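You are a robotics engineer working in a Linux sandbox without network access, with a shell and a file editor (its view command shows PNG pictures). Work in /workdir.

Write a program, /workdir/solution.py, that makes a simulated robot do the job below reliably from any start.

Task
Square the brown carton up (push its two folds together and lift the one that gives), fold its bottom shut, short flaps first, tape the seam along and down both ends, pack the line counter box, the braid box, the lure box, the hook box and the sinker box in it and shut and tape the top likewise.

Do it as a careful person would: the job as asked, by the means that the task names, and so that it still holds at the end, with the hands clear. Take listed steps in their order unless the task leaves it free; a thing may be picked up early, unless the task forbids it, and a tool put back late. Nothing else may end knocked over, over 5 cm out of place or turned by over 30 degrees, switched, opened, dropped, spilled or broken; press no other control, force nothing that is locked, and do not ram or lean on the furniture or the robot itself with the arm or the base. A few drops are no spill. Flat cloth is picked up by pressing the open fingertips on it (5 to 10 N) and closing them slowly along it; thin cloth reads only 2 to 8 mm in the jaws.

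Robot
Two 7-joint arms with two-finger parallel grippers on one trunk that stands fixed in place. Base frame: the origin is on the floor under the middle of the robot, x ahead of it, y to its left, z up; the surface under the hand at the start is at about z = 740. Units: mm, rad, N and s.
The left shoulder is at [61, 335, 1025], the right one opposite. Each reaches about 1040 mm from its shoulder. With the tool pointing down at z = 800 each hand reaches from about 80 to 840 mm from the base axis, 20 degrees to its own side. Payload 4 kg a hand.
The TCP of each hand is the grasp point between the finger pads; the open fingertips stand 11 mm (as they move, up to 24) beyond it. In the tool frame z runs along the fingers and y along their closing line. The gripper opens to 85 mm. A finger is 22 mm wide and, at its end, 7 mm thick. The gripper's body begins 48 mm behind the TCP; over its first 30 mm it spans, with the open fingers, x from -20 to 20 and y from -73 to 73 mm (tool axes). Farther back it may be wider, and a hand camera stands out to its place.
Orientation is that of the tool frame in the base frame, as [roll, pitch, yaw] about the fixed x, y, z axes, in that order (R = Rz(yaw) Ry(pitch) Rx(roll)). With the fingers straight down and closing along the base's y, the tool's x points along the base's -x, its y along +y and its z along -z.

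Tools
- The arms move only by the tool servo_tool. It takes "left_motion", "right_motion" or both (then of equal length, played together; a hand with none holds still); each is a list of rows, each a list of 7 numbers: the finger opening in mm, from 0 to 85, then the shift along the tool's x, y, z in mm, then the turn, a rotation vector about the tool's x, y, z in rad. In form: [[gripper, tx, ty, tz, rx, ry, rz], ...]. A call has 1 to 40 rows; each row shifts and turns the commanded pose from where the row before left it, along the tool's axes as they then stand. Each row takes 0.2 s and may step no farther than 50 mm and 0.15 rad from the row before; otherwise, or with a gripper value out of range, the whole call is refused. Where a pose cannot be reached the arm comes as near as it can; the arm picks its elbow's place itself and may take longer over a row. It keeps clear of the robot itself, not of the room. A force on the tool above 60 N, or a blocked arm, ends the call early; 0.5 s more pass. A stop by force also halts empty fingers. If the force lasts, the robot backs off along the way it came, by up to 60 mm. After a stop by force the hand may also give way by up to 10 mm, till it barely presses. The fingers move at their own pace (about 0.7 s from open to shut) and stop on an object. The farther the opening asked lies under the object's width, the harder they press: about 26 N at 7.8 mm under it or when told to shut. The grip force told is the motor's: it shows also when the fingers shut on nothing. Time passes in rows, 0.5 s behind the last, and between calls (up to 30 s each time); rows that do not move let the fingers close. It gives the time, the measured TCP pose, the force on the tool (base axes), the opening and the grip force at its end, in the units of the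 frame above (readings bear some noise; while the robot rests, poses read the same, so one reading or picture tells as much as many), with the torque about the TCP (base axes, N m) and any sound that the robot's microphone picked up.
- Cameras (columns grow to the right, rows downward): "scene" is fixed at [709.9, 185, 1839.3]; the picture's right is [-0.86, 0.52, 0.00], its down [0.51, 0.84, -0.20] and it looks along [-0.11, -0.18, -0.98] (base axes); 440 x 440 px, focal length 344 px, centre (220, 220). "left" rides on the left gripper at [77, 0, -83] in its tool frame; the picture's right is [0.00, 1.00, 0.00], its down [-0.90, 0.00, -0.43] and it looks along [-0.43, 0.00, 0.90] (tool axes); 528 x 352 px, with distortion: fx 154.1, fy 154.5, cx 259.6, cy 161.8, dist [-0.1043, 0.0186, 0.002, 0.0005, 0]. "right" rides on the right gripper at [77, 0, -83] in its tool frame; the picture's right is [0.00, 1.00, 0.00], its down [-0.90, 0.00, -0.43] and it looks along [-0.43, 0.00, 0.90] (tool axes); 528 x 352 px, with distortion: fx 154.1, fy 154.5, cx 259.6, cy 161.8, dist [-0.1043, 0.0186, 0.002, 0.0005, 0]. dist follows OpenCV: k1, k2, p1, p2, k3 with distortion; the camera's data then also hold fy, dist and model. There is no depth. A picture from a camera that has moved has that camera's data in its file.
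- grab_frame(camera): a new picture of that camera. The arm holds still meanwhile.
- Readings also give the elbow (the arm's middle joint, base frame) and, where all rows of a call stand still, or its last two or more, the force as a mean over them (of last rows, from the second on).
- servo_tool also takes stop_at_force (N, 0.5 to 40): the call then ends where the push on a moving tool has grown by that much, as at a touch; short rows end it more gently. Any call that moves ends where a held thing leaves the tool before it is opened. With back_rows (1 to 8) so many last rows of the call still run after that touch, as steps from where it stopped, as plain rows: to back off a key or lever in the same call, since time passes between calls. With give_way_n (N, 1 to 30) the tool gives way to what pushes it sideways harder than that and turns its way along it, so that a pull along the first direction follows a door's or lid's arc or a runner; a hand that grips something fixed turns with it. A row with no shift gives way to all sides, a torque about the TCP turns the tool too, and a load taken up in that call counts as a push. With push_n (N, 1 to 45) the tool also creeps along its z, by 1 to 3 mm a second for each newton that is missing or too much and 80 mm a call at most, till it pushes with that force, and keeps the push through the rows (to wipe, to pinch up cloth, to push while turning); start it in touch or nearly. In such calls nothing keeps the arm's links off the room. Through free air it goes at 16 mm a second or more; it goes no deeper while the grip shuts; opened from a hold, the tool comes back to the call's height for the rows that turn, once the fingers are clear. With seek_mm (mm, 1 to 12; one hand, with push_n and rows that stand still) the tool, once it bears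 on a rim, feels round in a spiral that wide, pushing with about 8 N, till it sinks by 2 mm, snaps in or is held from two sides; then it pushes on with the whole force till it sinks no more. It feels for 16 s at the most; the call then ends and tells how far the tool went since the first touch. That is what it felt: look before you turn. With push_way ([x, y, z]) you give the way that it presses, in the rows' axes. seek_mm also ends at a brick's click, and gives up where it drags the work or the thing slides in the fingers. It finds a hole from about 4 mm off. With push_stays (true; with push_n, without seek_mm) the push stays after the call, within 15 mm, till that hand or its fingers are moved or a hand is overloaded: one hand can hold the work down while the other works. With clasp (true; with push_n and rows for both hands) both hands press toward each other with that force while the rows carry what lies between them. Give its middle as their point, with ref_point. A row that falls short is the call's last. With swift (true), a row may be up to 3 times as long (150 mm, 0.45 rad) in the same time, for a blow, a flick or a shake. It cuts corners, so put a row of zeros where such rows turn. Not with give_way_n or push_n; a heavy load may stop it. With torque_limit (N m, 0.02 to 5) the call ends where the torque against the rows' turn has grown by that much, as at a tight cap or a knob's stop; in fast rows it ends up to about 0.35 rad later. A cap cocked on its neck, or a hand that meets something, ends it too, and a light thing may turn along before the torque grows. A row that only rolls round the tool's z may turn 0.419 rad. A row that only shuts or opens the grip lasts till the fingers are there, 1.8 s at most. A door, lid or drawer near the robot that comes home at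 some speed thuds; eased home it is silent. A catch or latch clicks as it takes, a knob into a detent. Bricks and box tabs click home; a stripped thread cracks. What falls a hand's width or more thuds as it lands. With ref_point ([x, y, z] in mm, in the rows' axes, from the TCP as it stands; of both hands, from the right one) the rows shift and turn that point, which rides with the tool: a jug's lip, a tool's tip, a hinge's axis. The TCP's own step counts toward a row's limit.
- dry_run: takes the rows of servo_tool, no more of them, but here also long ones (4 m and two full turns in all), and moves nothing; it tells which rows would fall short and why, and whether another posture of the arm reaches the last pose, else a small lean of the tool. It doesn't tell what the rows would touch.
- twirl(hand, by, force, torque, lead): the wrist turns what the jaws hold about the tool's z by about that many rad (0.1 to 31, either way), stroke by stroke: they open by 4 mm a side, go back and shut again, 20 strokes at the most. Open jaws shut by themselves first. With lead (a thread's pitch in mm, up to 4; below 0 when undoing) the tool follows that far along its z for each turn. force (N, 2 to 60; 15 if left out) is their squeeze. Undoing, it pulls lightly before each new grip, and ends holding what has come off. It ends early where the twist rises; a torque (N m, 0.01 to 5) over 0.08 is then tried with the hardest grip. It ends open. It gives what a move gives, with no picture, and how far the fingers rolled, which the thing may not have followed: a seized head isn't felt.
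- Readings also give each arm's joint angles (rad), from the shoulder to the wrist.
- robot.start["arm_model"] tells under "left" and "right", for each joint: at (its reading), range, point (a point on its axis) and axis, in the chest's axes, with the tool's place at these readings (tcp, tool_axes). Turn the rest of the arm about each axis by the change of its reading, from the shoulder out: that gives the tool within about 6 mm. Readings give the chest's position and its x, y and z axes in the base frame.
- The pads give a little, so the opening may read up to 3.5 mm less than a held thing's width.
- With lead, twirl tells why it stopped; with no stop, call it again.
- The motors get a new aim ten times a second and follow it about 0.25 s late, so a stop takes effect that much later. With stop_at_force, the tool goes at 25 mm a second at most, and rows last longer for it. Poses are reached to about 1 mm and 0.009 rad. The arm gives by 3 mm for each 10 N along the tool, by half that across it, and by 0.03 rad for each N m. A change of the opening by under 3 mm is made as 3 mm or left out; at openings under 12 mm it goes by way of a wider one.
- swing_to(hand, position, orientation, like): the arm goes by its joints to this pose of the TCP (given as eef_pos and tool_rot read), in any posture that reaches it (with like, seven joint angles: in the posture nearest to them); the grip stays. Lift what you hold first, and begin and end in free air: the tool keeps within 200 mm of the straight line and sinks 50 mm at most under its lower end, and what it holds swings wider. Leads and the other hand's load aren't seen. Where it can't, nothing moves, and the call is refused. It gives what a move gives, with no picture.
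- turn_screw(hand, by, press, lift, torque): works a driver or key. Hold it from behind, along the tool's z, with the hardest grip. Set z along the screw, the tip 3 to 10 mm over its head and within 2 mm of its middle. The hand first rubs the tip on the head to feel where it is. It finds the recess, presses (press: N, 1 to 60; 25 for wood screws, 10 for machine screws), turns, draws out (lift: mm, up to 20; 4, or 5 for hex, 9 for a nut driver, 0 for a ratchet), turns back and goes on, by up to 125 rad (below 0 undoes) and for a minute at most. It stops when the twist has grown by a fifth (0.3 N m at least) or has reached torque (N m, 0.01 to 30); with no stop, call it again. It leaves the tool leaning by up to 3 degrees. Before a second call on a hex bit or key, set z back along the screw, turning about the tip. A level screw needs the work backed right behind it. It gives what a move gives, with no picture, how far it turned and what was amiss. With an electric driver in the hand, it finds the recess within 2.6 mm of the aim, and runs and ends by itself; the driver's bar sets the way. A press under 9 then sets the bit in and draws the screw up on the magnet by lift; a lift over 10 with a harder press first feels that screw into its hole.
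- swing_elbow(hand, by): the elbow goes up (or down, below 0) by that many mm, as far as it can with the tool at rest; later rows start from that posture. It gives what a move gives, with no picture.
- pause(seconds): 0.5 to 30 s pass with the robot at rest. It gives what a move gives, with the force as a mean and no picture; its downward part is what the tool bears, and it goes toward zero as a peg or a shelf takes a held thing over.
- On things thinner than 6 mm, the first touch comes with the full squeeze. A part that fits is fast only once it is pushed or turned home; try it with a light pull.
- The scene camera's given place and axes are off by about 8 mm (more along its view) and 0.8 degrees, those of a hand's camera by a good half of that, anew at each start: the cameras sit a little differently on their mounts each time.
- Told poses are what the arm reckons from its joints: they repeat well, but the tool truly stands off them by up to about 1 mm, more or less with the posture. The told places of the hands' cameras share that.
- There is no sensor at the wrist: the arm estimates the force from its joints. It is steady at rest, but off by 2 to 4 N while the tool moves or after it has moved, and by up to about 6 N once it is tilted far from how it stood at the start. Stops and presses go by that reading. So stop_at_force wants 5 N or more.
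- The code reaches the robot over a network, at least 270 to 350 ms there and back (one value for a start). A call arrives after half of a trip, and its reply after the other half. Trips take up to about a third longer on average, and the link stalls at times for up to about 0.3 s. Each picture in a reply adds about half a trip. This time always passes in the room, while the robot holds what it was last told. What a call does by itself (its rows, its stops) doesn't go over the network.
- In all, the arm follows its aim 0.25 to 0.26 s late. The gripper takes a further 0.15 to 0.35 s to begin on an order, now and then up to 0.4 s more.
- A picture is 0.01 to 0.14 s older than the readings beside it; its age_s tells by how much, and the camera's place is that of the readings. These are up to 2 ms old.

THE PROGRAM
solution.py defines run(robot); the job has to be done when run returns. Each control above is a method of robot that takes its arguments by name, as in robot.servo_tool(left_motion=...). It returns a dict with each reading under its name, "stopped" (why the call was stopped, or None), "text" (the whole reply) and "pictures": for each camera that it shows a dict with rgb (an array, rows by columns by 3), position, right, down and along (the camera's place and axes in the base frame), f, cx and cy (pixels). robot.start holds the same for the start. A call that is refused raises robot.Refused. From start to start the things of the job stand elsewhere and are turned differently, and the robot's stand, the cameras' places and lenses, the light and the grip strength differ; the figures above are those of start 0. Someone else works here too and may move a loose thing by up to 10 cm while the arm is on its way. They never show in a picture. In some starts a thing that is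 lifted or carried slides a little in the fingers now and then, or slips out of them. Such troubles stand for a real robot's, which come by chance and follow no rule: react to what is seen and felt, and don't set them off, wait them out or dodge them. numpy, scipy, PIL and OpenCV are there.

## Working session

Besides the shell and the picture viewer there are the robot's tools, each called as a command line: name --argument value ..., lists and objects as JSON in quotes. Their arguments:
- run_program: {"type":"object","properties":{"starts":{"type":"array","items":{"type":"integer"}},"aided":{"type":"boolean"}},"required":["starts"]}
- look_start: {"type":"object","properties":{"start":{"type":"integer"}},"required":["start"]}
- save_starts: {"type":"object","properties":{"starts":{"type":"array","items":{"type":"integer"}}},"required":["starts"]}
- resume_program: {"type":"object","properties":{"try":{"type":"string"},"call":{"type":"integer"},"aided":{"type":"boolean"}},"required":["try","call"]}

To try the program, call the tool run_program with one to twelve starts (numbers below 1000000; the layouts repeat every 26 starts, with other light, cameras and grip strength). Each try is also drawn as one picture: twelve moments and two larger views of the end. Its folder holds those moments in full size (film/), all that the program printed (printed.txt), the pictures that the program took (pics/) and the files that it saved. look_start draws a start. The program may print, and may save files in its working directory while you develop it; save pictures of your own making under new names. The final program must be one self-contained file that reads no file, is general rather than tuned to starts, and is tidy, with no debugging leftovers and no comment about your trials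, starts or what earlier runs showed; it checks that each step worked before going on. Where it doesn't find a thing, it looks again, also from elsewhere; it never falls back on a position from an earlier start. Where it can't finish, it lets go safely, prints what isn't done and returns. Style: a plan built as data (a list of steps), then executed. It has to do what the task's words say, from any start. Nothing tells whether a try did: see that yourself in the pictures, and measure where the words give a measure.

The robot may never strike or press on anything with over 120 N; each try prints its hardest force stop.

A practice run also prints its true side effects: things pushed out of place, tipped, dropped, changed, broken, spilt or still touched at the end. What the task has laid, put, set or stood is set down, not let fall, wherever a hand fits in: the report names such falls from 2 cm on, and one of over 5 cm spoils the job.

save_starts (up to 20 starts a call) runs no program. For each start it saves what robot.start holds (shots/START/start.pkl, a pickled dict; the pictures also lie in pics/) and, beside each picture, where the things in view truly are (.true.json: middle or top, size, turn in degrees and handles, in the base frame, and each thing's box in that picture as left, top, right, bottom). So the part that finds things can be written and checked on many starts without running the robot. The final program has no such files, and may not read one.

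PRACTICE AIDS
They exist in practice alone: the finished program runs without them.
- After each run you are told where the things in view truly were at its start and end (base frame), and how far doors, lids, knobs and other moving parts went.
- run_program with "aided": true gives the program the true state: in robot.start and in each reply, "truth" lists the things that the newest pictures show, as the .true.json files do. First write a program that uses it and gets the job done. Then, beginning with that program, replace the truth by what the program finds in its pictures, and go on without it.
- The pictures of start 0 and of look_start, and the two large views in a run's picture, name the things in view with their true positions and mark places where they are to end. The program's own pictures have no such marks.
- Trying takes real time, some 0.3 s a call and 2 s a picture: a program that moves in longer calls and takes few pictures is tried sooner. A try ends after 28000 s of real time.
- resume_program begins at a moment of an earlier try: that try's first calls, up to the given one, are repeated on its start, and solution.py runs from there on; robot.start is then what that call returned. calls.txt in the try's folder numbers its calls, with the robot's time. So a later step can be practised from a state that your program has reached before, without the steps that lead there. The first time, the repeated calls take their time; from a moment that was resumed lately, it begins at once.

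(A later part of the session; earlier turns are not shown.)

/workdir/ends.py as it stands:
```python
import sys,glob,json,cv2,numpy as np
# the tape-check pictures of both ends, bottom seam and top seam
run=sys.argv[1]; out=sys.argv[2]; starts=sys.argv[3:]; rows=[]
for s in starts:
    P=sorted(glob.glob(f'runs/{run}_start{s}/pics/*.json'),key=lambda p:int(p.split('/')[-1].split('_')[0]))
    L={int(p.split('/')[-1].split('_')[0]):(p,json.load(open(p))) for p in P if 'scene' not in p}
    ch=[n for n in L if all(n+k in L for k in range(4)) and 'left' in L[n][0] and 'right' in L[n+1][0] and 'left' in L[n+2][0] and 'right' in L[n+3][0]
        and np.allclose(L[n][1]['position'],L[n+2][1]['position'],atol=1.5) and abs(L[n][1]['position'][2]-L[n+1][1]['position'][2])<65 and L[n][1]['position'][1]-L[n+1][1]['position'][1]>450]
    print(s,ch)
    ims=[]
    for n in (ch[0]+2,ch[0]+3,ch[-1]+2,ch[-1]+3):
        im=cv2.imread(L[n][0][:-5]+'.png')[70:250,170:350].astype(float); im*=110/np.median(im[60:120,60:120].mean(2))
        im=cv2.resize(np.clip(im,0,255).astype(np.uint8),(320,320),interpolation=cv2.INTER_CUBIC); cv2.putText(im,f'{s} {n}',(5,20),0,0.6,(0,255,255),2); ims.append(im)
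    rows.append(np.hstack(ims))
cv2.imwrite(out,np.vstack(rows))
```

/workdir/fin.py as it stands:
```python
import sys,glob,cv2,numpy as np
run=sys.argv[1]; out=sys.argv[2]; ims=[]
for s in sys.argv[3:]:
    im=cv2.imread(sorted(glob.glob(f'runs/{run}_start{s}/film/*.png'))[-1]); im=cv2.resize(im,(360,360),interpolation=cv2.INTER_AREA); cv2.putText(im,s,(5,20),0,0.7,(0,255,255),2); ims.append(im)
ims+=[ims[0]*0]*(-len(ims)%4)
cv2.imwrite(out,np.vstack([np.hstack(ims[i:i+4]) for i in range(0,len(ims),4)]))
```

run_program --starts '[3144,3145,3121,3123,3125,3127,3129,3131,3133,3135,3137,3139]'

```text
start 3144: the program ran to its end; ended at 1349 s after 594 calls; force stops 0; side effects: none; picture: runs/086_start3144/film.png
truly, at the start (base frame, mm): line counter box middle [636.0, -325.0, 760.0], turned 118.0 degrees; brown carton inside top [680.0, 104.0, 818.0], turned -144.0 degrees; braid box middle [737.0, -158.0, 758.0], turned -160.0 degrees; lure box middle [536.0, -224.0, 754.0], turned -34.0 degrees; hook box middle [445.0, -159.0, 752.0], turned 79.0 degrees; sinker box middle [371.0, -100.0, 754.0], turned 133.0 degrees; brown carton back bottom flap middle [533.0, 52.0, 751.0], turned to 0.0 degrees (shut 90.0, open 0.0); brown carton front bottom flap middle [654.0, 140.0, 742.0], turned to 0.0 degrees (shut 90.0, open 0.0); brown carton left bottom flap middle [685.0, 157.0, 748.0], turned to 0.0 degrees (shut 90.0, open 0.0); brown carton back wall middle [584.0, -20.0, 751.0], turned to 178.0 degrees (shut 90.0, open 0.0); brown carton left wall middle [735.0, 88.0, 748.0], turned to 2.0 degrees (shut 90.0, open 0.0); brown carton back top flap middle [636.0, -92.0, 751.0], turned to 0.0 degrees (shut 90.0, open 0.0); brown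 carton front top flap middle [758.0, -5.0, 742.0], turned to 0.0 degrees (shut 90.0, open 0.0); brown carton left top flap middle [784.0, 19.0, 748.0], turned to 0.0 degrees (shut 90.0, open 0.0)
truly, at the end (base frame, mm): brown carton middle [680.0, -8.0, 792.0], turned -108.0 degrees; brown carton right wall middle [571.0, -93.0, 792.0], turned to 87.5 degrees (shut 90.0, open 0.0)
truly, parts that move: brown carton back bottom flap turns from 90 (shut) to 0 (open) degrees: 0 at the start, -2.6 to 90.3 on the way, 90 at the end; brown carton front bottom flap turns from 90 (shut) to 0 (open) degrees: 0 at the start, 0 to 90.4 on the way, 90 at the end; brown carton left bottom flap turns from 90 (shut) to 0 (open) degrees: 0 at the start, 0 to 131.6 on the way, 89.7 at the end; brown carton back wall turns from 90 (shut) to 0 (open) degrees: 178 at the start, 45 to 178 on the way, 92.5 at the end; brown carton left wall turns from 90 (shut) to 0 (open) degrees: 2 at the start, 2 to 135 on the way, 87.5 at the end; brown carton back top flap turns from 90 (shut) to 0 (open) degrees: 0 at the start, -4.2 to 90.6 on the way, 90.2 at the end; brown carton front top flap turns from 90 (shut) to 0 (open) degrees: 0 at the start, -0.2 to 90.3 on the way, 90.3 at the end; brown carton left top flap turns from 90 (shut) to 0 (open) degrees: 0 at the start, 0 to 128 on the way, 90 at the end
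The carton is packed and taped.

start 3145: the program ran to its end; ended at 1284 s after 583 calls; force stops 0; side effects: none; picture: runs/086_start3145/film.png
truly, at the start (base frame, mm): line counter box middle [631.0, -112.0, 760.0], turned -153.0 degrees; brown carton inside top [721.0, 295.0, 818.0], turned -129.0 degrees; braid box middle [532.0, 3.0, 758.0], turned -109.0 degrees; lure box middle [461.0, -86.0, 754.0], turned -58.0 degrees; hook box middle [371.0, 14.0, 752.0], turned -32.0 degrees; sinker box middle [424.0, 75.0, 754.0], turned -163.0 degrees; brown carton front bottom flap middle [687.0, 323.0, 742.0], turned to 0.0 degrees (shut 90.0, open 0.0); brown carton left bottom flap middle [712.0, 348.0, 748.0], turned to 0.0 degrees (shut 90.0, open 0.0); brown carton back bottom flap middle [591.0, 207.0, 751.0], turned to 0.0 degrees (shut 90.0, open 0.0); brown carton left wall middle [777.0, 294.0, 748.0], turned to 2.0 degrees (shut 90.0, open 0.0); brown carton back wall middle [660.0, 151.0, 751.0], turned to 178.0 degrees (shut 90.0, open 0.0)
truly, at the end (base frame, mm): brown carton middle [731.0, 142.0, 792.0], turned -79.0 degrees
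truly, parts that move: brown carton front bottom flap turns from 90 (shut) to 0 (open) degrees: 0 at the start, 0 to 90.4 on the way, 90 at the end; brown carton left bottom flap turns from 90 (shut) to 0 (open) degrees: 0 at the start, 0 to 130.2 on the way, 89.7 at the end; brown carton back bottom flap turns from 90 (shut) to 0 (open) degrees: 0 at the start, -2.7 to 90.3 on the way, 90 at the end; brown carton left wall turns from 90 (shut) to 0 (open) degrees: 2 at the start, 2 to 135 on the way, 87.5 at the end; brown carton back wall turns from 90 (shut) to 0 (open) degrees: 178 at the start, 45 to 178 on the way, 92.5 at the end; brown carton back top flap turns from 90 (shut) to 0 (open) degrees: 0 at the start, -4.4 to 90.6 on the way, 90.2 at the end; brown carton left top flap turns from 90 (shut) to 0 (open) degrees: 0 at the start, 0 to 129.9 on the way, 90 at the end; brown carton front top flap turns from 90 (shut) to 0 (open) degrees: 0 at the start, -0.3 to 90.3 on the way, 90.3 at the end
The carton is packed and taped.

start 3121: the program ran to its end; ended at 1215 s after 559 calls; force stops 0; side effects: none; picture: runs/086_start3121/film.png
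truly, at the start (base frame, mm): line counter box middle [602.0, -210.0, 760.0], turned -167.0 degrees; brown carton inside top [676.0, 161.0, 818.0], turned -149.0 degrees; braid box middle [501.0, -163.0, 758.0], turned 88.0 degrees; lure box middle [448.0, -89.0, 754.0], turned -140.0 degrees; hook box middle [378.0, -70.0, 752.0], turned -138.0 degrees; sinker box middle [344.0, 2.0, 754.0], turned -31.0 degrees; brown carton back bottom flap middle [525.0, 121.0, 751.0], turned to 0.0 degrees (shut 90.0, open 0.0); brown carton front bottom flap middle [653.0, 199.0, 742.0], turned to 0.0 degrees (shut 90.0, open 0.0); brown carton left bottom flap middle [685.0, 214.0, 748.0], turned to 0.0 degrees (shut 90.0, open 0.0); brown carton back wall middle [571.0, 45.0, 751.0], turned to 178.0 degrees (shut 90.0, open 0.0); brown carton back top flap middle [617.0, -31.0, 751.0], turned to 0.0 degrees (shut 90.0, open 0.0); brown carton left wall middle [729.0, 141.0, 748.0], turned to 2.0 degrees (shut 90.0, open 0.0); brown carton front top flap middle [745.0, 47.0, 742.0], turned to 0.0 degrees (shut 90.0, open 0.0); brown carton left top flap middle [773.0, 68.0, 748.0], turned to 0.0 degrees (shut 90.0, open 0.0)
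truly, at the end (base frame, mm): brown carton middle [710.0, 99.0, 792.0], turned -88.0 degrees
truly, parts that move: brown carton back bottom flap turns from 90 (shut) to 0 (open) degrees: 0 at the start, -2.6 to 90.3 on the way, 90 at the end; brown carton front bottom flap turns from 90 (shut) to 0 (open) degrees: 0 at the start, 0 to 90.4 on the way, 90 at the end; brown carton left bottom flap turns from 90 (shut) to 0 (open) degrees: 0 at the start, 0 to 132.5 on the way, 89.7 at the end; brown carton back wall turns from 90 (shut) to 0 (open) degrees: 178 at the start, 45 to 178 on the way, 92.3 at the end; brown carton back top flap turns from 90 (shut) to 0 (open) degrees: 0 at the start, -4.7 to 90.6 on the way, 90.2 at the end; brown carton left wall turns from 90 (shut) to 0 (open) degrees: 2 at the start, 2 to 135 on the way, 87.7 at the end; brown carton front top flap turns from 90 (shut) to 0 (open) degrees: 0 at the start, -0.6 to 90.3 on the way, 90.3 at the end; brown carton left top flap turns from 90 (shut) to 0 (open) degrees: 0 at the start, 0 to 126.7 on the way, 90 at the end
The carton is packed and taped.

start 3123: the program ran to its end; ended at 1335 s after 603 calls; force stops 0; side effects: none; picture: runs/086_start3123/film.png
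truly, at the start (base frame, mm): line counter box middle [485.0, -221.0, 760.0], turned -37.0 degrees; brown carton inside top [535.0, 264.0, 818.0], turned -135.0 degrees; braid box middle [423.0, -109.0, 758.0], turned -115.0 degrees; lure box middle [678.0, -30.0, 754.0], turned -95.0 degrees; hook box middle [344.0, -64.0, 752.0], turned -113.0 degrees; sinker box middle [293.0, 20.0, 754.0], turned -136.0 degrees; brown carton left bottom flap middle [532.0, 317.0, 748.0], turned to 0.0 degrees (shut 90.0, open 0.0); brown carton front bottom flap middle [504.0, 295.0, 742.0], turned to 0.0 degrees (shut 90.0, open 0.0); brown carton back bottom flap middle [398.0, 189.0, 751.0], turned to 0.0 degrees (shut 90.0, open 0.0); brown carton left wall middle [592.0, 257.0, 748.0], turned to 2.0 degrees (shut 90.0, open 0.0); brown carton back wall middle [460.0, 126.0, 751.0], turned to 178.0 degrees (shut 90.0, open 0.0); brown carton back top flap middle [523.0, 63.0, 751.0], turned to 0.0 degrees (shut 90.0, open 0.0); brown carton left top flap middle [651.0, 196.0, 748.0], turned to 0.0 degrees (shut 90.0, open 0.0); brown carton front top flap middle [629.0, 169.0, 742.0], turned to 0.0 degrees (shut 90.0, open 0.0)
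truly, at the end (base frame, mm): brown carton middle [608.0, 99.0, 792.0], turned -84.0 degrees; brown carton left wall middle [520.0, 199.0, 792.0], turned to 87.5 degrees (shut 90.0, open 0.0); brown carton left top flap middle [526.0, 161.0, 839.0], turned to 90.0 degrees (shut 90.0, open 0.0)
truly, parts that move: brown carton left bottom flap turns from 90 (shut) to 0 (open) degrees: 0 at the start, 0 to 135.8 on the way, 89.7 at the end; brown carton front bottom flap turns from 90 (shut) to 0 (open) degrees: 0 at the start, 0 to 90.3 on the way, 90 at the end; brown carton back bottom flap turns from 90 (shut) to 0 (open) degrees: 0 at the start, -2.4 to 90.3 on the way, 90 at the end; brown carton left wall turns from 90 (shut) to 0 (open) degrees: 2 at the start, 2 to 135 on the way, 87.5 at the end; brown carton back wall turns from 90 (shut) to 0 (open) degrees: 178 at the start, 45 to 178 on the way, 92.5 at the end; brown carton back top flap turns from 90 (shut) to 0 (open) degrees: 0 at the start, -2.7 to 90.6 on the way, 90.2 at the end; brown carton left top flap turns from 90 (shut) to 0 (open) degrees: 0 at the start, 0 to 129.3 on the way, 90 at the end; brown carton front top flap turns from 90 (shut) to 0 (open) degrees: 0 at the start, 0 to 90.3 on the way, 90.3 at the end
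At 854 s a thing has slipped out of the left hand.
The carton is packed and taped.

start 3125: the program ran to its end; ended at 1308 s after 589 calls; force stops 0; side effects: none; picture: runs/086_start3125/film.png
truly, at the start (base frame, mm): line counter box middle [491.0, -165.0, 760.0], turned -22.0 degrees; brown carton inside top [608.0, 260.0, 818.0], turned -117.0 degrees; braid box middle [612.0, -109.0, 758.0], turned -58.0 degrees; lure box middle [459.0, -55.0, 754.0], turned -132.0 degrees; hook box middle [386.0, -27.0, 752.0], turned -150.0 degrees; sinker box middle [311.0, 44.0, 754.0], turned -143.0 degrees; brown carton back bottom flap middle [499.0, 148.0, 751.0], turned to 0.0 degrees (shut 90.0, open 0.0); brown carton front bottom flap middle [568.0, 281.0, 742.0], turned to 0.0 degrees (shut 90.0, open 0.0); brown carton left bottom flap middle [588.0, 310.0, 748.0], turned to 0.0 degrees (shut 90.0, open 0.0); brown carton back wall middle [578.0, 107.0, 751.0], turned to 178.0 degrees (shut 90.0, open 0.0); brown carton left wall middle [663.0, 271.0, 748.0], turned to 2.0 degrees (shut 90.0, open 0.0); brown carton left top flap middle [739.0, 232.0, 748.0], turned to 0.0 degrees (shut 90.0, open 0.0); brown carton back top flap middle [657.0, 66.0, 751.0], turned to 0.0 degrees (shut 90.0, open 0.0); brown carton front top flap middle [726.0, 199.0, 742.0], turned to 0.0 degrees (shut 90.0, open 0.0)
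truly, at the end (base frame, mm): brown carton middle [702.0, 150.0, 792.0], turned -79.0 degrees; brown carton left wall middle [605.0, 242.0, 792.0], turned to 87.6 degrees (shut 90.0, open 0.0); brown carton left top flap middle [614.0, 205.0, 839.0], turned to 90.0 degrees (shut 90.0, open 0.0)
truly, parts that move: brown carton back bottom flap turns from 90 (shut) to 0 (open) degrees: 0 at the start, -2.5 to 90.3 on the way, 90 at the end; brown carton front bottom flap turns from 90 (shut) to 0 (open) degrees: 0 at the start, 0 to 90.3 on the way, 90 at the end; brown carton left bottom flap turns from 90 (shut) to 0 (open) degrees: 0 at the start, 0 to 136.3 on the way, 89.7 at the end; brown carton back wall turns from 90 (shut) to 0 (open) degrees: 178 at the start, 45 to 178 on the way, 92.4 at the end; brown carton left wall turns from 90 (shut) to 0 (open) degrees: 2 at the start, 2 to 135 on the way, 87.6 at the end; brown carton left top flap turns from 90 (shut) to 0 (open) degrees: 0 at the start, 0 to 128.5 on the way, 90 at the end; brown carton back top flap turns from 90 (shut) to 0 (open) degrees: 0 at the start, -3.5 to 90.6 on the way, 90.2 at the end; brown carton front top flap turns from 90 (shut) to 0 (open) degrees: 0 at the start, 0 to 90.3 on the way, 90.3 at the end
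The carton is packed and taped.

start 3127: the program ran to its end; ended at 1243 s after 571 calls; force stops 0; side effects: none; picture: runs/086_start3127/film.png
truly, at the start (base frame, mm): line counter box middle [595.0, -283.0, 760.0], turned -123.0 degrees; brown carton inside top [690.0, 159.0, 818.0], turned -135.0 degrees; braid box middle [571.0, -156.0, 758.0], turned -125.0 degrees; lure box middle [685.0, -199.0, 754.0], turned 129.0 degrees; hook box middle [470.0, -115.0, 752.0], turned 41.0 degrees; sinker box middle [358.0, -51.0, 754.0], turned -26.0 degrees; brown carton back bottom flap middle [552.0, 84.0, 751.0], turned to 0.0 degrees (shut 90.0, open 0.0); brown carton right bottom flap middle [530.0, 57.0, 744.0], turned to -0.0 degrees (shut 90.0, open 0.0); brown carton front bottom flap middle [658.0, 190.0, 742.0], turned to 0.0 degrees (shut 90.0, open 0.0); brown carton left bottom flap middle [686.0, 212.0, 748.0], turned to 0.0 degrees (shut 90.0, open 0.0); brown carton back wall middle [615.0, 21.0, 751.0], turned to 178.0 degrees (shut 90.0, open 0.0); brown carton right wall middle [590.0, -4.0, 744.0], turned to 2.0 degrees (shut 90.0, open 0.0); brown carton left wall middle [746.0, 152.0, 748.0], turned to 2.0 degrees (shut 90.0, open 0.0); brown carton back top flap middle [678.0, -42.0, 751.0], turned to 0.0 degrees (shut 90.0, open 0.0); brown carton front top flap middle [784.0, 64.0, 742.0], turned to 0.0 degrees (shut 90.0, open 0.0); brown carton left top flap middle [806.0, 92.0, 748.0], turned to 0.0 degrees (shut 90.0, open 0.0)
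truly, at the end (base frame, mm): brown carton middle [701.0, 70.0, 792.0], turned -92.0 degrees
truly, parts that move: brown carton back bottom flap turns from 90 (shut) to 0 (open) degrees: 0 at the start, -2.6 to 90.3 on the way, 90 at the end; brown carton right bottom flap turns from 90 (shut) to 0 (open) degrees: -0 at the start, -0 to 133.8 on the way, 89.7 at the end; brown carton front bottom flap turns from 90 (shut) to 0 (open) degrees: 0 at the start, 0 to 90.3 on the way, 90 at the end; brown carton left bottom flap turns from 90 (shut) to 0 (open) degrees: 0 at the start, 0 to 131.5 on the way, 89.7 at the end; brown carton back wall turns from 90 (shut) to 0 (open) degrees: 178 at the start, 45 to 178 on the way, 92.3 at the end; brown carton right wall turns from 90 (shut) to 0 (open) degrees: 2 at the start, 2 to 92.7 on the way, 87.7 at the end; brown carton left wall turns from 90 (shut) to 0 (open) degrees: 2 at the start, 2 to 135 on the way, 87.7 at the end; brown carton back top flap turns from 90 (shut) to 0 (open) degrees: 0 at the start, -4.5 to 90.6 on the way, 90.3 at the end
The carton is packed and taped.

start 3129: the program ran to its end; ended at 592 s after 234 calls; force stops 0; side effects: none; picture: runs/086_start3129/film.png
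truly, at the start (base frame, mm): line counter box middle [534.0, -229.0, 760.0], turned 41.0 degrees; brown carton inside top [577.0, 243.0, 818.0], turned -141.0 degrees; braid box middle [651.0, -24.0, 758.0], turned 134.0 degrees; lure box middle [387.0, -92.0, 754.0], turned -119.0 degrees; hook box middle [347.0, -26.0, 752.0], turned 43.0 degrees; sinker box middle [445.0, -155.0, 754.0], turned 170.0 degrees; brown carton back bottom flap middle [433.0, 183.0, 751.0], turned to 0.0 degrees (shut 90.0, open 0.0); brown carton front bottom flap middle [549.0, 277.0, 742.0], turned to 0.0 degrees (shut 90.0, open 0.0); brown carton left bottom flap middle [579.0, 296.0, 748.0], turned to 0.0 degrees (shut 90.0, open 0.0); brown carton back wall middle [489.0, 114.0, 751.0], turned to 178.0 degrees (shut 90.0, open 0.0); brown carton left wall middle [632.0, 230.0, 748.0], turned to 2.0 degrees (shut 90.0, open 0.0); brown carton right wall middle [461.0, 92.0, 744.0], turned to 2.0 degrees (shut 90.0, open 0.0); brown carton back top flap middle [545.0, 45.0, 751.0], turned to 0.0 degrees (shut 90.0, open 0.0); brown carton front top flap middle [661.0, 139.0, 742.0], turned to 0.0 degrees (shut 90.0, open 0.0); brown carton left top flap middle [686.0, 164.0, 748.0], turned to 0.0 degrees (shut 90.0, open 0.0); carton leaflet middle [861.0, -202.0, 825.0], turned -139.0 degrees
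truly, at the end (base frame, mm): brown carton middle [445.0, 71.0, 866.0], turned -40.0 degrees; line counter box middle [534.0, -229.0, 760.0], turned 41.0 degrees; brown carton inside top [494.0, 130.0, 911.0], turned -40.0 degrees; braid box middle [651.0, -24.0, 758.0], turned 134.0 degrees; lure box middle [387.0, -92.0, 754.0], turned -119.0 degrees; hook box middle [347.0, -26.0, 752.0], turned 43.0 degrees; sinker box middle [445.0, -155.0, 754.0], turned 170.0 degrees; brown carton left bottom flap middle [437.0, 177.0, 915.0], turned to 87.2 degrees (shut 90.0, open 0.0); brown carton front bottom flap middle [464.0, 94.0, 940.0], turned to 53.0 degrees (shut 90.0, open 0.0); brown carton left wall middle [408.0, 201.0, 866.0], turned to 89.9 degrees (shut 90.0, open 0.0); brown carton back bottom flap middle [523.0, 165.0, 940.0], turned to 53.0 degrees (shut 90.0, open 0.0); brown carton right bottom flap middle [550.0, 82.0, 915.0], turned to 87.2 degrees (shut 90.0, open 0.0); brown carton back wall middle [543.0, 189.0, 866.0], turned to 90.1 degrees (shut 90.0, open 0.0); brown carton right wall middle [580.0, 58.0, 866.0], turned to 89.9 degrees (shut 90.0, open 0.0); brown carton left top flap middle [408.0, 201.0, 781.0], turned to 1.5 degrees (shut 90.0, open 0.0); brown carton front top flap middle [447.0, 73.0, 778.0], turned to 5.0 degrees (shut 90.0, open 0.0)
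truly, parts that move: brown carton back bottom flap turns from 90 (shut) to 0 (open) degrees: 0 at the start, -2.2 to 90.3 on the way, 53 at the end; brown carton front bottom flap turns from 90 (shut) to 0 (open) degrees: 0 at the start, 0 to 90.3 on the way, 53 at the end; brown carton left bottom flap turns from 90 (shut) to 0 (open) degrees: 0 at the start, 0 to 131.7 on the way, 87.2 at the end; brown carton back wall turns from 90 (shut) to 0 (open) degrees: 178 at the start, 45 to 178 on the way, 90.1 at the end; brown carton left wall turns from 90 (shut) to 0 (open) degrees: 2 at the start, 2 to 135 on the way, 89.9 at the end; brown carton right wall turns from 90 (shut) to 0 (open) degrees: 2 at the start, 2 to 92.8 on the way, 89.9 at the end; brown carton back top flap turns from 90 (shut) to 0 (open) degrees: 0 at the start, -0.7 to 4.3 on the way, 0.7 at the end; brown carton front top flap turns from 90 (shut) to 0 (open) degrees: 0 at the start, -0.4 to 5 on the way, 5 at the end
Could not tape the bottom: a move ended early (out of reach).
Could not tape the bottom: the right arm finds no way to [ 466.  159. 1005.].
Could not tape the bottom: the right arm finds no way to [ 465.  159. 1005.].
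Not done: tape the bottom; turn the carton over; pack the line counter box; pack the braid box; pack the lure box; pack the hook box; pack the sinker box; fold the short flaps of the top; fold the long flaps of the top; tape the top; push the tape gun back to its place; take the hands away.

start 3131: the program ran to its end; ended at 1336 s after 613 calls; force stops 0; side effects: none; picture: runs/086_start3131/film.png
truly, at the start (base frame, mm): line counter box middle [621.0, -297.0, 760.0], turned -73.0 degrees; brown carton inside top [709.0, 170.0, 818.0], turned -140.0 degrees; braid box middle [675.0, -180.0, 758.0], turned -44.0 degrees; lure box middle [551.0, -141.0, 754.0], turned -142.0 degrees; hook box middle [462.0, -108.0, 752.0], turned -120.0 degrees; sinker box middle [440.0, -23.0, 754.0], turned 41.0 degrees; brown carton back bottom flap middle [566.0, 108.0, 751.0], turned to 0.0 degrees (shut 90.0, open 0.0); brown carton front bottom flap middle [681.0, 204.0, 742.0], turned to 0.0 degrees (shut 90.0, open 0.0); brown carton left bottom flap middle [710.0, 223.0, 748.0], turned to 0.0 degrees (shut 90.0, open 0.0); brown carton back wall middle [622.0, 40.0, 751.0], turned to 178.0 degrees (shut 90.0, open 0.0); brown carton right wall middle [595.0, 17.0, 744.0], turned to 2.0 degrees (shut 90.0, open 0.0); brown carton left wall middle [765.0, 158.0, 748.0], turned to 2.0 degrees (shut 90.0, open 0.0); brown carton back top flap middle [679.0, -29.0, 751.0], turned to 0.0 degrees (shut 90.0, open 0.0); brown carton front top flap middle [794.0, 67.0, 742.0], turned to 0.0 degrees (shut 90.0, open 0.0); brown carton left top flap middle [819.0, 92.0, 748.0], turned to 0.0 degrees (shut 90.0, open 0.0)
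truly, at the end (base frame, mm): brown carton middle [711.0, 60.0, 792.0], turned -96.0 degrees
truly, parts that move: brown carton back bottom flap turns from 90 (shut) to 0 (open) degrees: 0 at the start, -2.6 to 90.3 on the way, 90 at the end; brown carton front bottom flap turns from 90 (shut) to 0 (open) degrees: 0 at the start, 0 to 90.3 on the way, 90 at the end; brown carton left bottom flap turns from 90 (shut) to 0 (open) degrees: 0 at the start, 0 to 133.5 on the way, 89.7 at the end; brown carton back wall turns from 90 (shut) to 0 (open) degrees: 178 at the start, 45 to 178 on the way, 92.5 at the end; brown carton right wall turns from 90 (shut) to 0 (open) degrees: 2 at the start, 2 to 92.8 on the way, 87.5 at the end; brown carton left wall turns from 90 (shut) to 0 (open) degrees: 2 at the start, 2 to 135 on the way, 87.5 at the end; brown carton back top flap turns from 90 (shut) to 0 (open) degrees: 0 at the start, -4.2 to 90.5 on the way, 90.2 at the end; brown carton front top flap turns from 90 (shut) to 0 (open) degrees: 0 at the start, 0 to 90.3 on the way, 90.3 at the end
At 868 s a thing has slipped out of the left hand.
The carton is packed and taped.

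start 3133: the program ran to its end; ended at 1312 s after 580 calls; force stops 0; side effects: none; picture: runs/086_start3133/film.png
truly, at the start (base frame, mm): line counter box middle [637.0, -292.0, 760.0], turned 44.0 degrees; brown carton inside top [637.0, 128.0, 818.0], turned -119.0 degrees; braid box middle [755.0, -131.0, 758.0], turned 39.0 degrees; lure box middle [425.0, -132.0, 754.0], turned -124.0 degrees; hook box middle [379.0, -34.0, 752.0], turned -73.0 degrees; sinker box middle [548.0, -195.0, 754.0], turned 27.0 degrees; brown carton back bottom flap middle [525.0, 18.0, 751.0], turned to 0.0 degrees (shut 90.0, open 0.0); brown carton front bottom flap middle [598.0, 149.0, 742.0], turned to 0.0 degrees (shut 90.0, open 0.0); brown carton left bottom flap middle [619.0, 178.0, 748.0], turned to 0.0 degrees (shut 90.0, open 0.0); brown carton back wall middle [603.0, -25.0, 751.0], turned to 178.0 degrees (shut 90.0, open 0.0); brown carton back top flap middle [681.0, -68.0, 751.0], turned to 0.0 degrees (shut 90.0, open 0.0); brown carton left wall middle [693.0, 137.0, 748.0], turned to 2.0 degrees (shut 90.0, open 0.0)
truly, at the end (base frame, mm): brown carton middle [696.0, 72.0, 792.0], turned -93.0 degrees
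truly, parts that move: brown carton back bottom flap turns from 90 (shut) to 0 (open) degrees: 0 at the start, -2.7 to 90.3 on the way, 90.1 at the end; brown carton front bottom flap turns from 90 (shut) to 0 (open) degrees: 0 at the start, 0 to 90.3 on the way, 90 at the end; brown carton left bottom flap turns from 90 (shut) to 0 (open) degrees: 0 at the start, 0 to 132.9 on the way, 89.7 at the end; brown carton back wall turns from 90 (shut) to 0 (open) degrees: 178 at the start, 45 to 178 on the way, 92.5 at the end; brown carton back top flap turns from 90 (shut) to 0 (open) degrees: 0 at the start, -4.6 to 90.6 on the way, 90.2 at the end; brown carton left wall turns from 90 (shut) to 0 (open) degrees: 2 at the start, 2 to 135 on the way, 87.5 at the end; brown carton left top flap turns from 90 (shut) to 0 (open) degrees: 0 at the start, 0 to 127.9 on the way, 90 at the end; brown carton front top flap turns from 90 (shut) to 0 (open) degrees: 0 at the start, 0 to 90.3 on the way, 90.3 at the end
The carton is packed and taped.

start 3135: the program ran to its end; ended at 1295 s after 574 calls; force stops 0; side effects: none; picture: runs/086_start3135/film.png
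truly, at the start (base frame, mm): line counter box middle [652.0, -215.0, 760.0], turned 23.0 degrees; brown carton inside top [690.0, 159.0, 818.0], turned -135.0 degrees; braid box middle [532.0, -186.0, 758.0], turned -137.0 degrees; lure box middle [477.0, -131.0, 754.0], turned -134.0 degrees; hook box middle [429.0, -83.0, 752.0], turned -137.0 degrees; sinker box middle [366.0, -54.0, 754.0], turned 133.0 degrees; brown carton back bottom flap middle [552.0, 84.0, 751.0], turned to 0.0 degrees (shut 90.0, open 0.0); brown carton front bottom flap middle [658.0, 190.0, 742.0], turned to 0.0 degrees (shut 90.0, open 0.0); brown carton left bottom flap middle [686.0, 212.0, 748.0], turned to 0.0 degrees (shut 90.0, open 0.0); brown carton back wall middle [615.0, 21.0, 751.0], turned to 178.0 degrees (shut 90.0, open 0.0); brown carton left wall middle [746.0, 152.0, 748.0], turned to 2.0 degrees (shut 90.0, open 0.0); brown carton back top flap middle [678.0, -42.0, 751.0], turned to 0.0 degrees (shut 90.0, open 0.0); brown carton front top flap middle [784.0, 64.0, 742.0], turned to 0.0 degrees (shut 90.0, open 0.0); brown carton left top flap middle [806.0, 92.0, 748.0], turned to 0.0 degrees (shut 90.0, open 0.0)
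truly, at the end (base frame, mm): brown carton middle [712.0, 86.0, 792.0], turned -88.0 degrees
truly, parts that move: brown carton back bottom flap turns from 90 (shut) to 0 (open) degrees: 0 at the start, -2.6 to 90.3 on the way, 90.1 at the end; brown carton front bottom flap turns from 90 (shut) to 0 (open) degrees: 0 at the start, 0 to 90.3 on the way, 90 at the end; brown carton left bottom flap turns from 90 (shut) to 0 (open) degrees: 0 at the start, 0 to 137.4 on the way, 89.7 at the end; brown carton back wall turns from 90 (shut) to 0 (open) degrees: 178 at the start, 45 to 178 on the way, 92.1 at the end; brown carton left wall turns from 90 (shut) to 0 (open) degrees: 2 at the start, 2 to 135 on the way, 87.9 at the end; brown carton back top flap turns from 90 (shut) to 0 (open) degrees: 0 at the start, -3.8 to 90.7 on the way, 90.2 at the end; brown carton front top flap turns from 90 (shut) to 0 (open) degrees: 0 at the start, -0.2 to 90.3 on the way, 90.3 at the end; brown carton left top flap turns from 90 (shut) to 0 (open) degrees: 0 at the start, 0 to 129 on the way, 90 at the end
The carton is packed and taped.

start 3137: the program ran to its end; ended at 1402 s after 636 calls; force stops 0; side effects: none; picture: runs/086_start3137/film.png
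truly, at the start (base frame, mm): line counter box middle [660.0, -130.0, 760.0], turned -68.0 degrees; brown carton inside top [626.0, 246.0, 818.0], turned -116.0 degrees; braid box middle [514.0, -137.0, 758.0], turned 130.0 degrees; lure box middle [387.0, -42.0, 754.0], turned 151.0 degrees; hook box middle [493.0, -30.0, 752.0], turned 138.0 degrees; sinker box middle [395.0, 85.0, 754.0], turned 168.0 degrees; brown carton back bottom flap middle [521.0, 131.0, 751.0], turned to 0.0 degrees (shut 90.0, open 0.0); brown carton back wall middle [601.0, 92.0, 751.0], turned to 178.0 degrees (shut 90.0, open 0.0); brown carton front bottom flap middle [586.0, 266.0, 742.0], turned to 0.0 degrees (shut 90.0, open 0.0); brown carton left bottom flap middle [605.0, 295.0, 748.0], turned to 0.0 degrees (shut 90.0, open 0.0); brown carton back top flap middle [681.0, 53.0, 751.0], turned to 0.0 degrees (shut 90.0, open 0.0); brown carton left wall middle [682.0, 258.0, 748.0], turned to 2.0 degrees (shut 90.0, open 0.0); brown carton left top flap middle [758.0, 221.0, 748.0], turned to 0.0 degrees (shut 90.0, open 0.0); brown carton front top flap middle [746.0, 188.0, 742.0], turned to 0.0 degrees (shut 90.0, open 0.0)
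truly, at the end (base frame, mm): brown carton middle [723.0, 141.0, 792.0], turned -78.0 degrees; brown carton left wall middle [625.0, 232.0, 792.0], turned to 87.5 degrees (shut 90.0, open 0.0)
truly, parts that move: brown carton back bottom flap turns from 90 (shut) to 0 (open) degrees: 0 at the start, -2.6 to 90.3 on the way, 90 at the end; brown carton back wall turns from 90 (shut) to 0 (open) degrees: 178 at the start, 45 to 178 on the way, 92.5 at the end; brown carton front bottom flap turns from 90 (shut) to 0 (open) degrees: 0 at the start, 0 to 90.4 on the way, 90 at the end; brown carton left bottom flap turns from 90 (shut) to 0 (open) degrees: 0 at the start, 0 to 132.4 on the way, 89.7 at the end; brown carton back top flap turns from 90 (shut) to 0 (open) degrees: 0 at the start, -4.4 to 90.6 on the way, 90.2 at the end; brown carton left wall turns from 90 (shut) to 0 (open) degrees: 2 at the start, 2 to 135 on the way, 87.5 at the end; brown carton left top flap turns from 90 (shut) to 0 (open) degrees: 0 at the start, 0 to 129.2 on the way, 90 at the end; brown carton front top flap turns from 90 (shut) to 0 (open) degrees: 0 at the start, -0.3 to 90.3 on the way, 90.3 at the end
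The carton is packed and taped.

start 3139: the program ran to its end; ended at 1226 s after 568 calls; force stops 0; side effects: none; picture: runs/086_start3139/film.png
truly, at the start (base frame, mm): line counter box middle [583.0, -300.0, 760.0], turned -161.0 degrees; brown carton inside top [690.0, 159.0, 818.0], turned -135.0 degrees; braid box middle [500.0, -209.0, 758.0], turned 63.0 degrees; lure box middle [477.0, -131.0, 754.0], turned -134.0 degrees; hook box middle [429.0, -83.0, 752.0], turned -137.0 degrees; sinker box middle [385.0, 4.0, 754.0], turned -123.0 degrees; brown carton right wall middle [590.0, -4.0, 744.0], turned to 2.0 degrees (shut 90.0, open 0.0); brown carton back top flap middle [678.0, -42.0, 751.0], turned to 0.0 degrees (shut 90.0, open 0.0); brown carton back wall middle [615.0, 21.0, 751.0], turned to 178.0 degrees (shut 90.0, open 0.0); brown carton back bottom flap middle [552.0, 84.0, 751.0], turned to 0.0 degrees (shut 90.0, open 0.0); brown carton right bottom flap middle [530.0, 57.0, 744.0], turned to -0.0 degrees (shut 90.0, open 0.0); brown carton front bottom flap middle [658.0, 190.0, 742.0], turned to 0.0 degrees (shut 90.0, open 0.0); brown carton left bottom flap middle [686.0, 212.0, 748.0], turned to 0.0 degrees (shut 90.0, open 0.0); brown carton left wall middle [746.0, 152.0, 748.0], turned to 2.0 degrees (shut 90.0, open 0.0); brown carton front top flap middle [784.0, 64.0, 742.0], turned to 0.0 degrees (shut 90.0, open 0.0); carton leaflet middle [905.0, -296.0, 825.0], turned -135.0 degrees
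truly, at the end (base frame, mm): brown carton middle [713.0, 98.0, 792.0], turned -89.0 degrees
truly, parts that move: brown carton right wall turns from 90 (shut) to 0 (open) degrees: 2 at the start, 2 to 92.8 on the way, 87.6 at the end; brown carton back top flap turns from 90 (shut) to 0 (open) degrees: 0 at the start, -3.5 to 90.3 on the way, 90.2 at the end; brown carton back wall turns from 90 (shut) to 0 (open) degrees: 178 at the start, 45 to 178 on the way, 92.4 at the end; brown carton back bottom flap turns from 90 (shut) to 0 (open) degrees: 0 at the start, -2.5 to 90.3 on the way, 90 at the end; brown carton right bottom flap turns from 90 (shut) to 0 (open) degrees: -0 at the start, -0 to 129.7 on the way, 89.7 at the end; brown carton front bottom flap turns from 90 (shut) to 0 (open) degrees: 0 at the start, 0 to 90.3 on the way, 90 at the end; brown carton left bottom flap turns from 90 (shut) to 0 (open) degrees: 0 at the start, 0 to 135.8 on the way, 89.7 at the end; brown carton left wall turns from 90 (shut) to 0 (open) degrees: 2 at the start, 2 to 135 on the way, 87.6 at the end
The carton is packed and taped.
```

```bash
cd /workdir && ls && ls -d */086* 2>/dev/null | head -20; cat ins.py | head -40; cmp solution.py <(cat src/* 2>/dev/null) | head -1; wc solution.py src/*
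```

```text
__pycache__
all.sh
an.py
bak
build.sh
crops.py
dbg.py
dbg3.py
dev
dill_hook.py
drift.py
ed.py
ends.py
fake.py
fin.py
g1.py
ins.py
layouts.pkl
lg.sh
lib.py
lk.py
ls_pics.py
mk.sh
mont.py
old_solution.py
pics
plotl.py
res.py
res2.py
runs
rv.py
shots
solution.py
src
start0
t_233.py
t_233b.py
t_541.py
t_att.py
t_back.py
t_box.py
t_car.py
t_col.py
t_dark.py
t_dark2.py
t_drop.py
t_edge.py
t_far.py
t_find.py
t_fl.py
t_flat.py
t_g.py
t_grasp.py
t_gun.py
t_held.py
t_in.py
t_lab.py
t_lines.py
t_meet.py
t_moved.py
t_patch.py
t_round.py
t_see.py
t_slide.py
t_spot.py
t_sw.py
t_tape.py
tools.py
v
v.png
v1.png
z.py
runs/086_start3121
runs/086_start3123
runs/086_start3125
runs/086_start3127
runs/086_start3129
runs/086_start3131
runs/086_start3133
runs/086_start3135
runs/086_start3137
runs/086_start3139
runs/086_start3144
runs/086_start3145
import sys,glob,json,cv2,numpy as np
# the last look into the open carton
run=sys.argv[1]; out=sys.argv[2]; ims=[]
for s in sys.argv[3:]:
    P=sorted(glob.glob(f'runs/{run}_start{s}/pics/*.json'),key=lambda p:int(p.split('/')[-1].split('_')[0]))
    L={int(p.split('/')[-1].split('_')[0]):(p,json.load(open(p))) for p in P if 'scene' not in p}
    z=lambda n:L[n][1]['position'][2]
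    ch=[n for n in L if n+1 in L and 922<z(n)<942 and 922<z(n+1)<942 and L[n][1]['position'][1]-L[n+1][1]['position'][1]>450]
    n=max(k for k in L if k<ch[-1] and L[k][1]['position'][1]>-300)
    im=cv2.imread(L[n][0][:-5]+'.png')[0:260,130:390].astype(float); im=255*(im/255)**0.6
    im=cv2.resize(im.astype(np.uint8),(360,360),interpolation=cv2.INTER_CUBIC); cv2.putText(im,f'{s} {n}',(5,20),0,0.7,(0,255,255),2); ims.append(im)
ims+=[ims[0]*0]*(-len(ims)%4)
cv2.imwrite(out,np.vstack([np.hstack(ims[i:i+4]) for i in range(0,len(ims),4)]))
  2324  14288 112639 solution.py
   143    540   3753 src/10_geometry.py
   365   2524  19609 src/20_arms.py
   177   1095   7858 src/30_things.py
   298   2110  16949 src/40_sight.py
   281   1800  15060 src/50_job.py
   203   1236  10184 src/60_square.py
   517   3026  23561 src/70_shut.py
   272   1624  12806 src/80_pack.py
    68    333   2859 src/90_plan.py
  4648  28576 225278 total
```

```bash
cd /workdir && S="3144 3145 3121 3123 3125 3127 3131 3133 3135 3137 3139"; python ins.py 086 v/i.png $S; python fin.py 086 v/f.png $S; python ends.py 086 v/e1.png 3144 3145 3121 3123; python ends.py 086 v/e2.png 3125 3127 3131 3133; python ends.py 086 v/e3.png 3135 3137 3139; ls runs/086_start3129; cat runs/086_start3129/printed.txt; tail -60 runs/086_start3129/calls.txt | cut -c1-220
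```

```text
3144 [254, 604]
3145 [260, 592]
3121 [243, 581]
3123 [224, 622]
3125 [255, 608]
3127 [260, 593]
3131 [256, 622]
3133 [253, 590]
3135 [258, 599]
3137 [261, 600, 660]
3139 [258, 589]
calls.txt
film
film.png
pics
printed.txt
solution.py
Could not tape the bottom: a move ended early (out of reach).
Could not tape the bottom: the right arm finds no way to [ 466.  159. 1005.].
Could not tape the bottom: the right arm finds no way to [ 465.  159. 1005.].
Not done: tape the bottom; turn the carton over; pack the line counter box; pack the braid box; pack the lure box; pack the hook box; pack the sinker box; fold the short flaps of the top; fold the long flaps of the top; tape the top; push the tape gun back to its place; take the hands away.
175 475.3 s grab_frame
176 480.1 s servo_tool
177 481.6 s servo_tool
178 484.4 s servo_tool
179 486.8 s servo_tool
180 487.1 s grab_frame
181 487.6 s grab_frame
182 492.2 s servo_tool
183 492.6 s dry_run
184 496.6 s servo_tool
185 500.6 s servo_tool
186 501.0 s dry_run
187 506.0 s servo_tool
188 506.3 s dry_run
189 508.5 s servo_tool
190 508.9 s dry_run
191 510.9 s servo_tool
192 511.2 s grab_frame
193 511.7 s grab_frame
194 512.2 s grab_frame
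195 521.4 s dry_run
196 522.4 s servo_tool
197 522.7 s grab_frame
198 523.2 s grab_frame
199 523.8 s grab_frame
200 528.6 s dry_run
201 530.0 s servo_tool
202 537.8 s servo_tool
203 538.1 s dry_run
204 539.7 s servo_tool
205 543.7 s servo_tool
206 544.1 s dry_run
207 546.7 s servo_tool
208 547.0 s dry_run
209 548.4 s servo_tool
210 548.8 s dry_run
211 551.2 s servo_tool
212 551.5 s grab_frame
213 552.0 s grab_frame
214 552.7 s grab_frame
215 561.7 s dry_run
216 562.7 s servo_tool
217 563.1 s grab_frame
218 563.6 s grab_frame
219 564.1 s grab_frame
220 568.9 s dry_run
221 570.3 s servo_tool
222 577.2 s servo_tool
223 577.5 s dry_run
224 579.0 s servo_tool
225 583.0 s servo_tool
226 583.4 s dry_run
227 586.0 s servo_tool
228 586.3 s dry_run
229 587.7 s servo_tool
230 588.1 s dry_run
231 590.5 s servo_tool
232 590.8 s grab_frame
233 591.3 s grab_frame
234 591.8 s grab_frame
```

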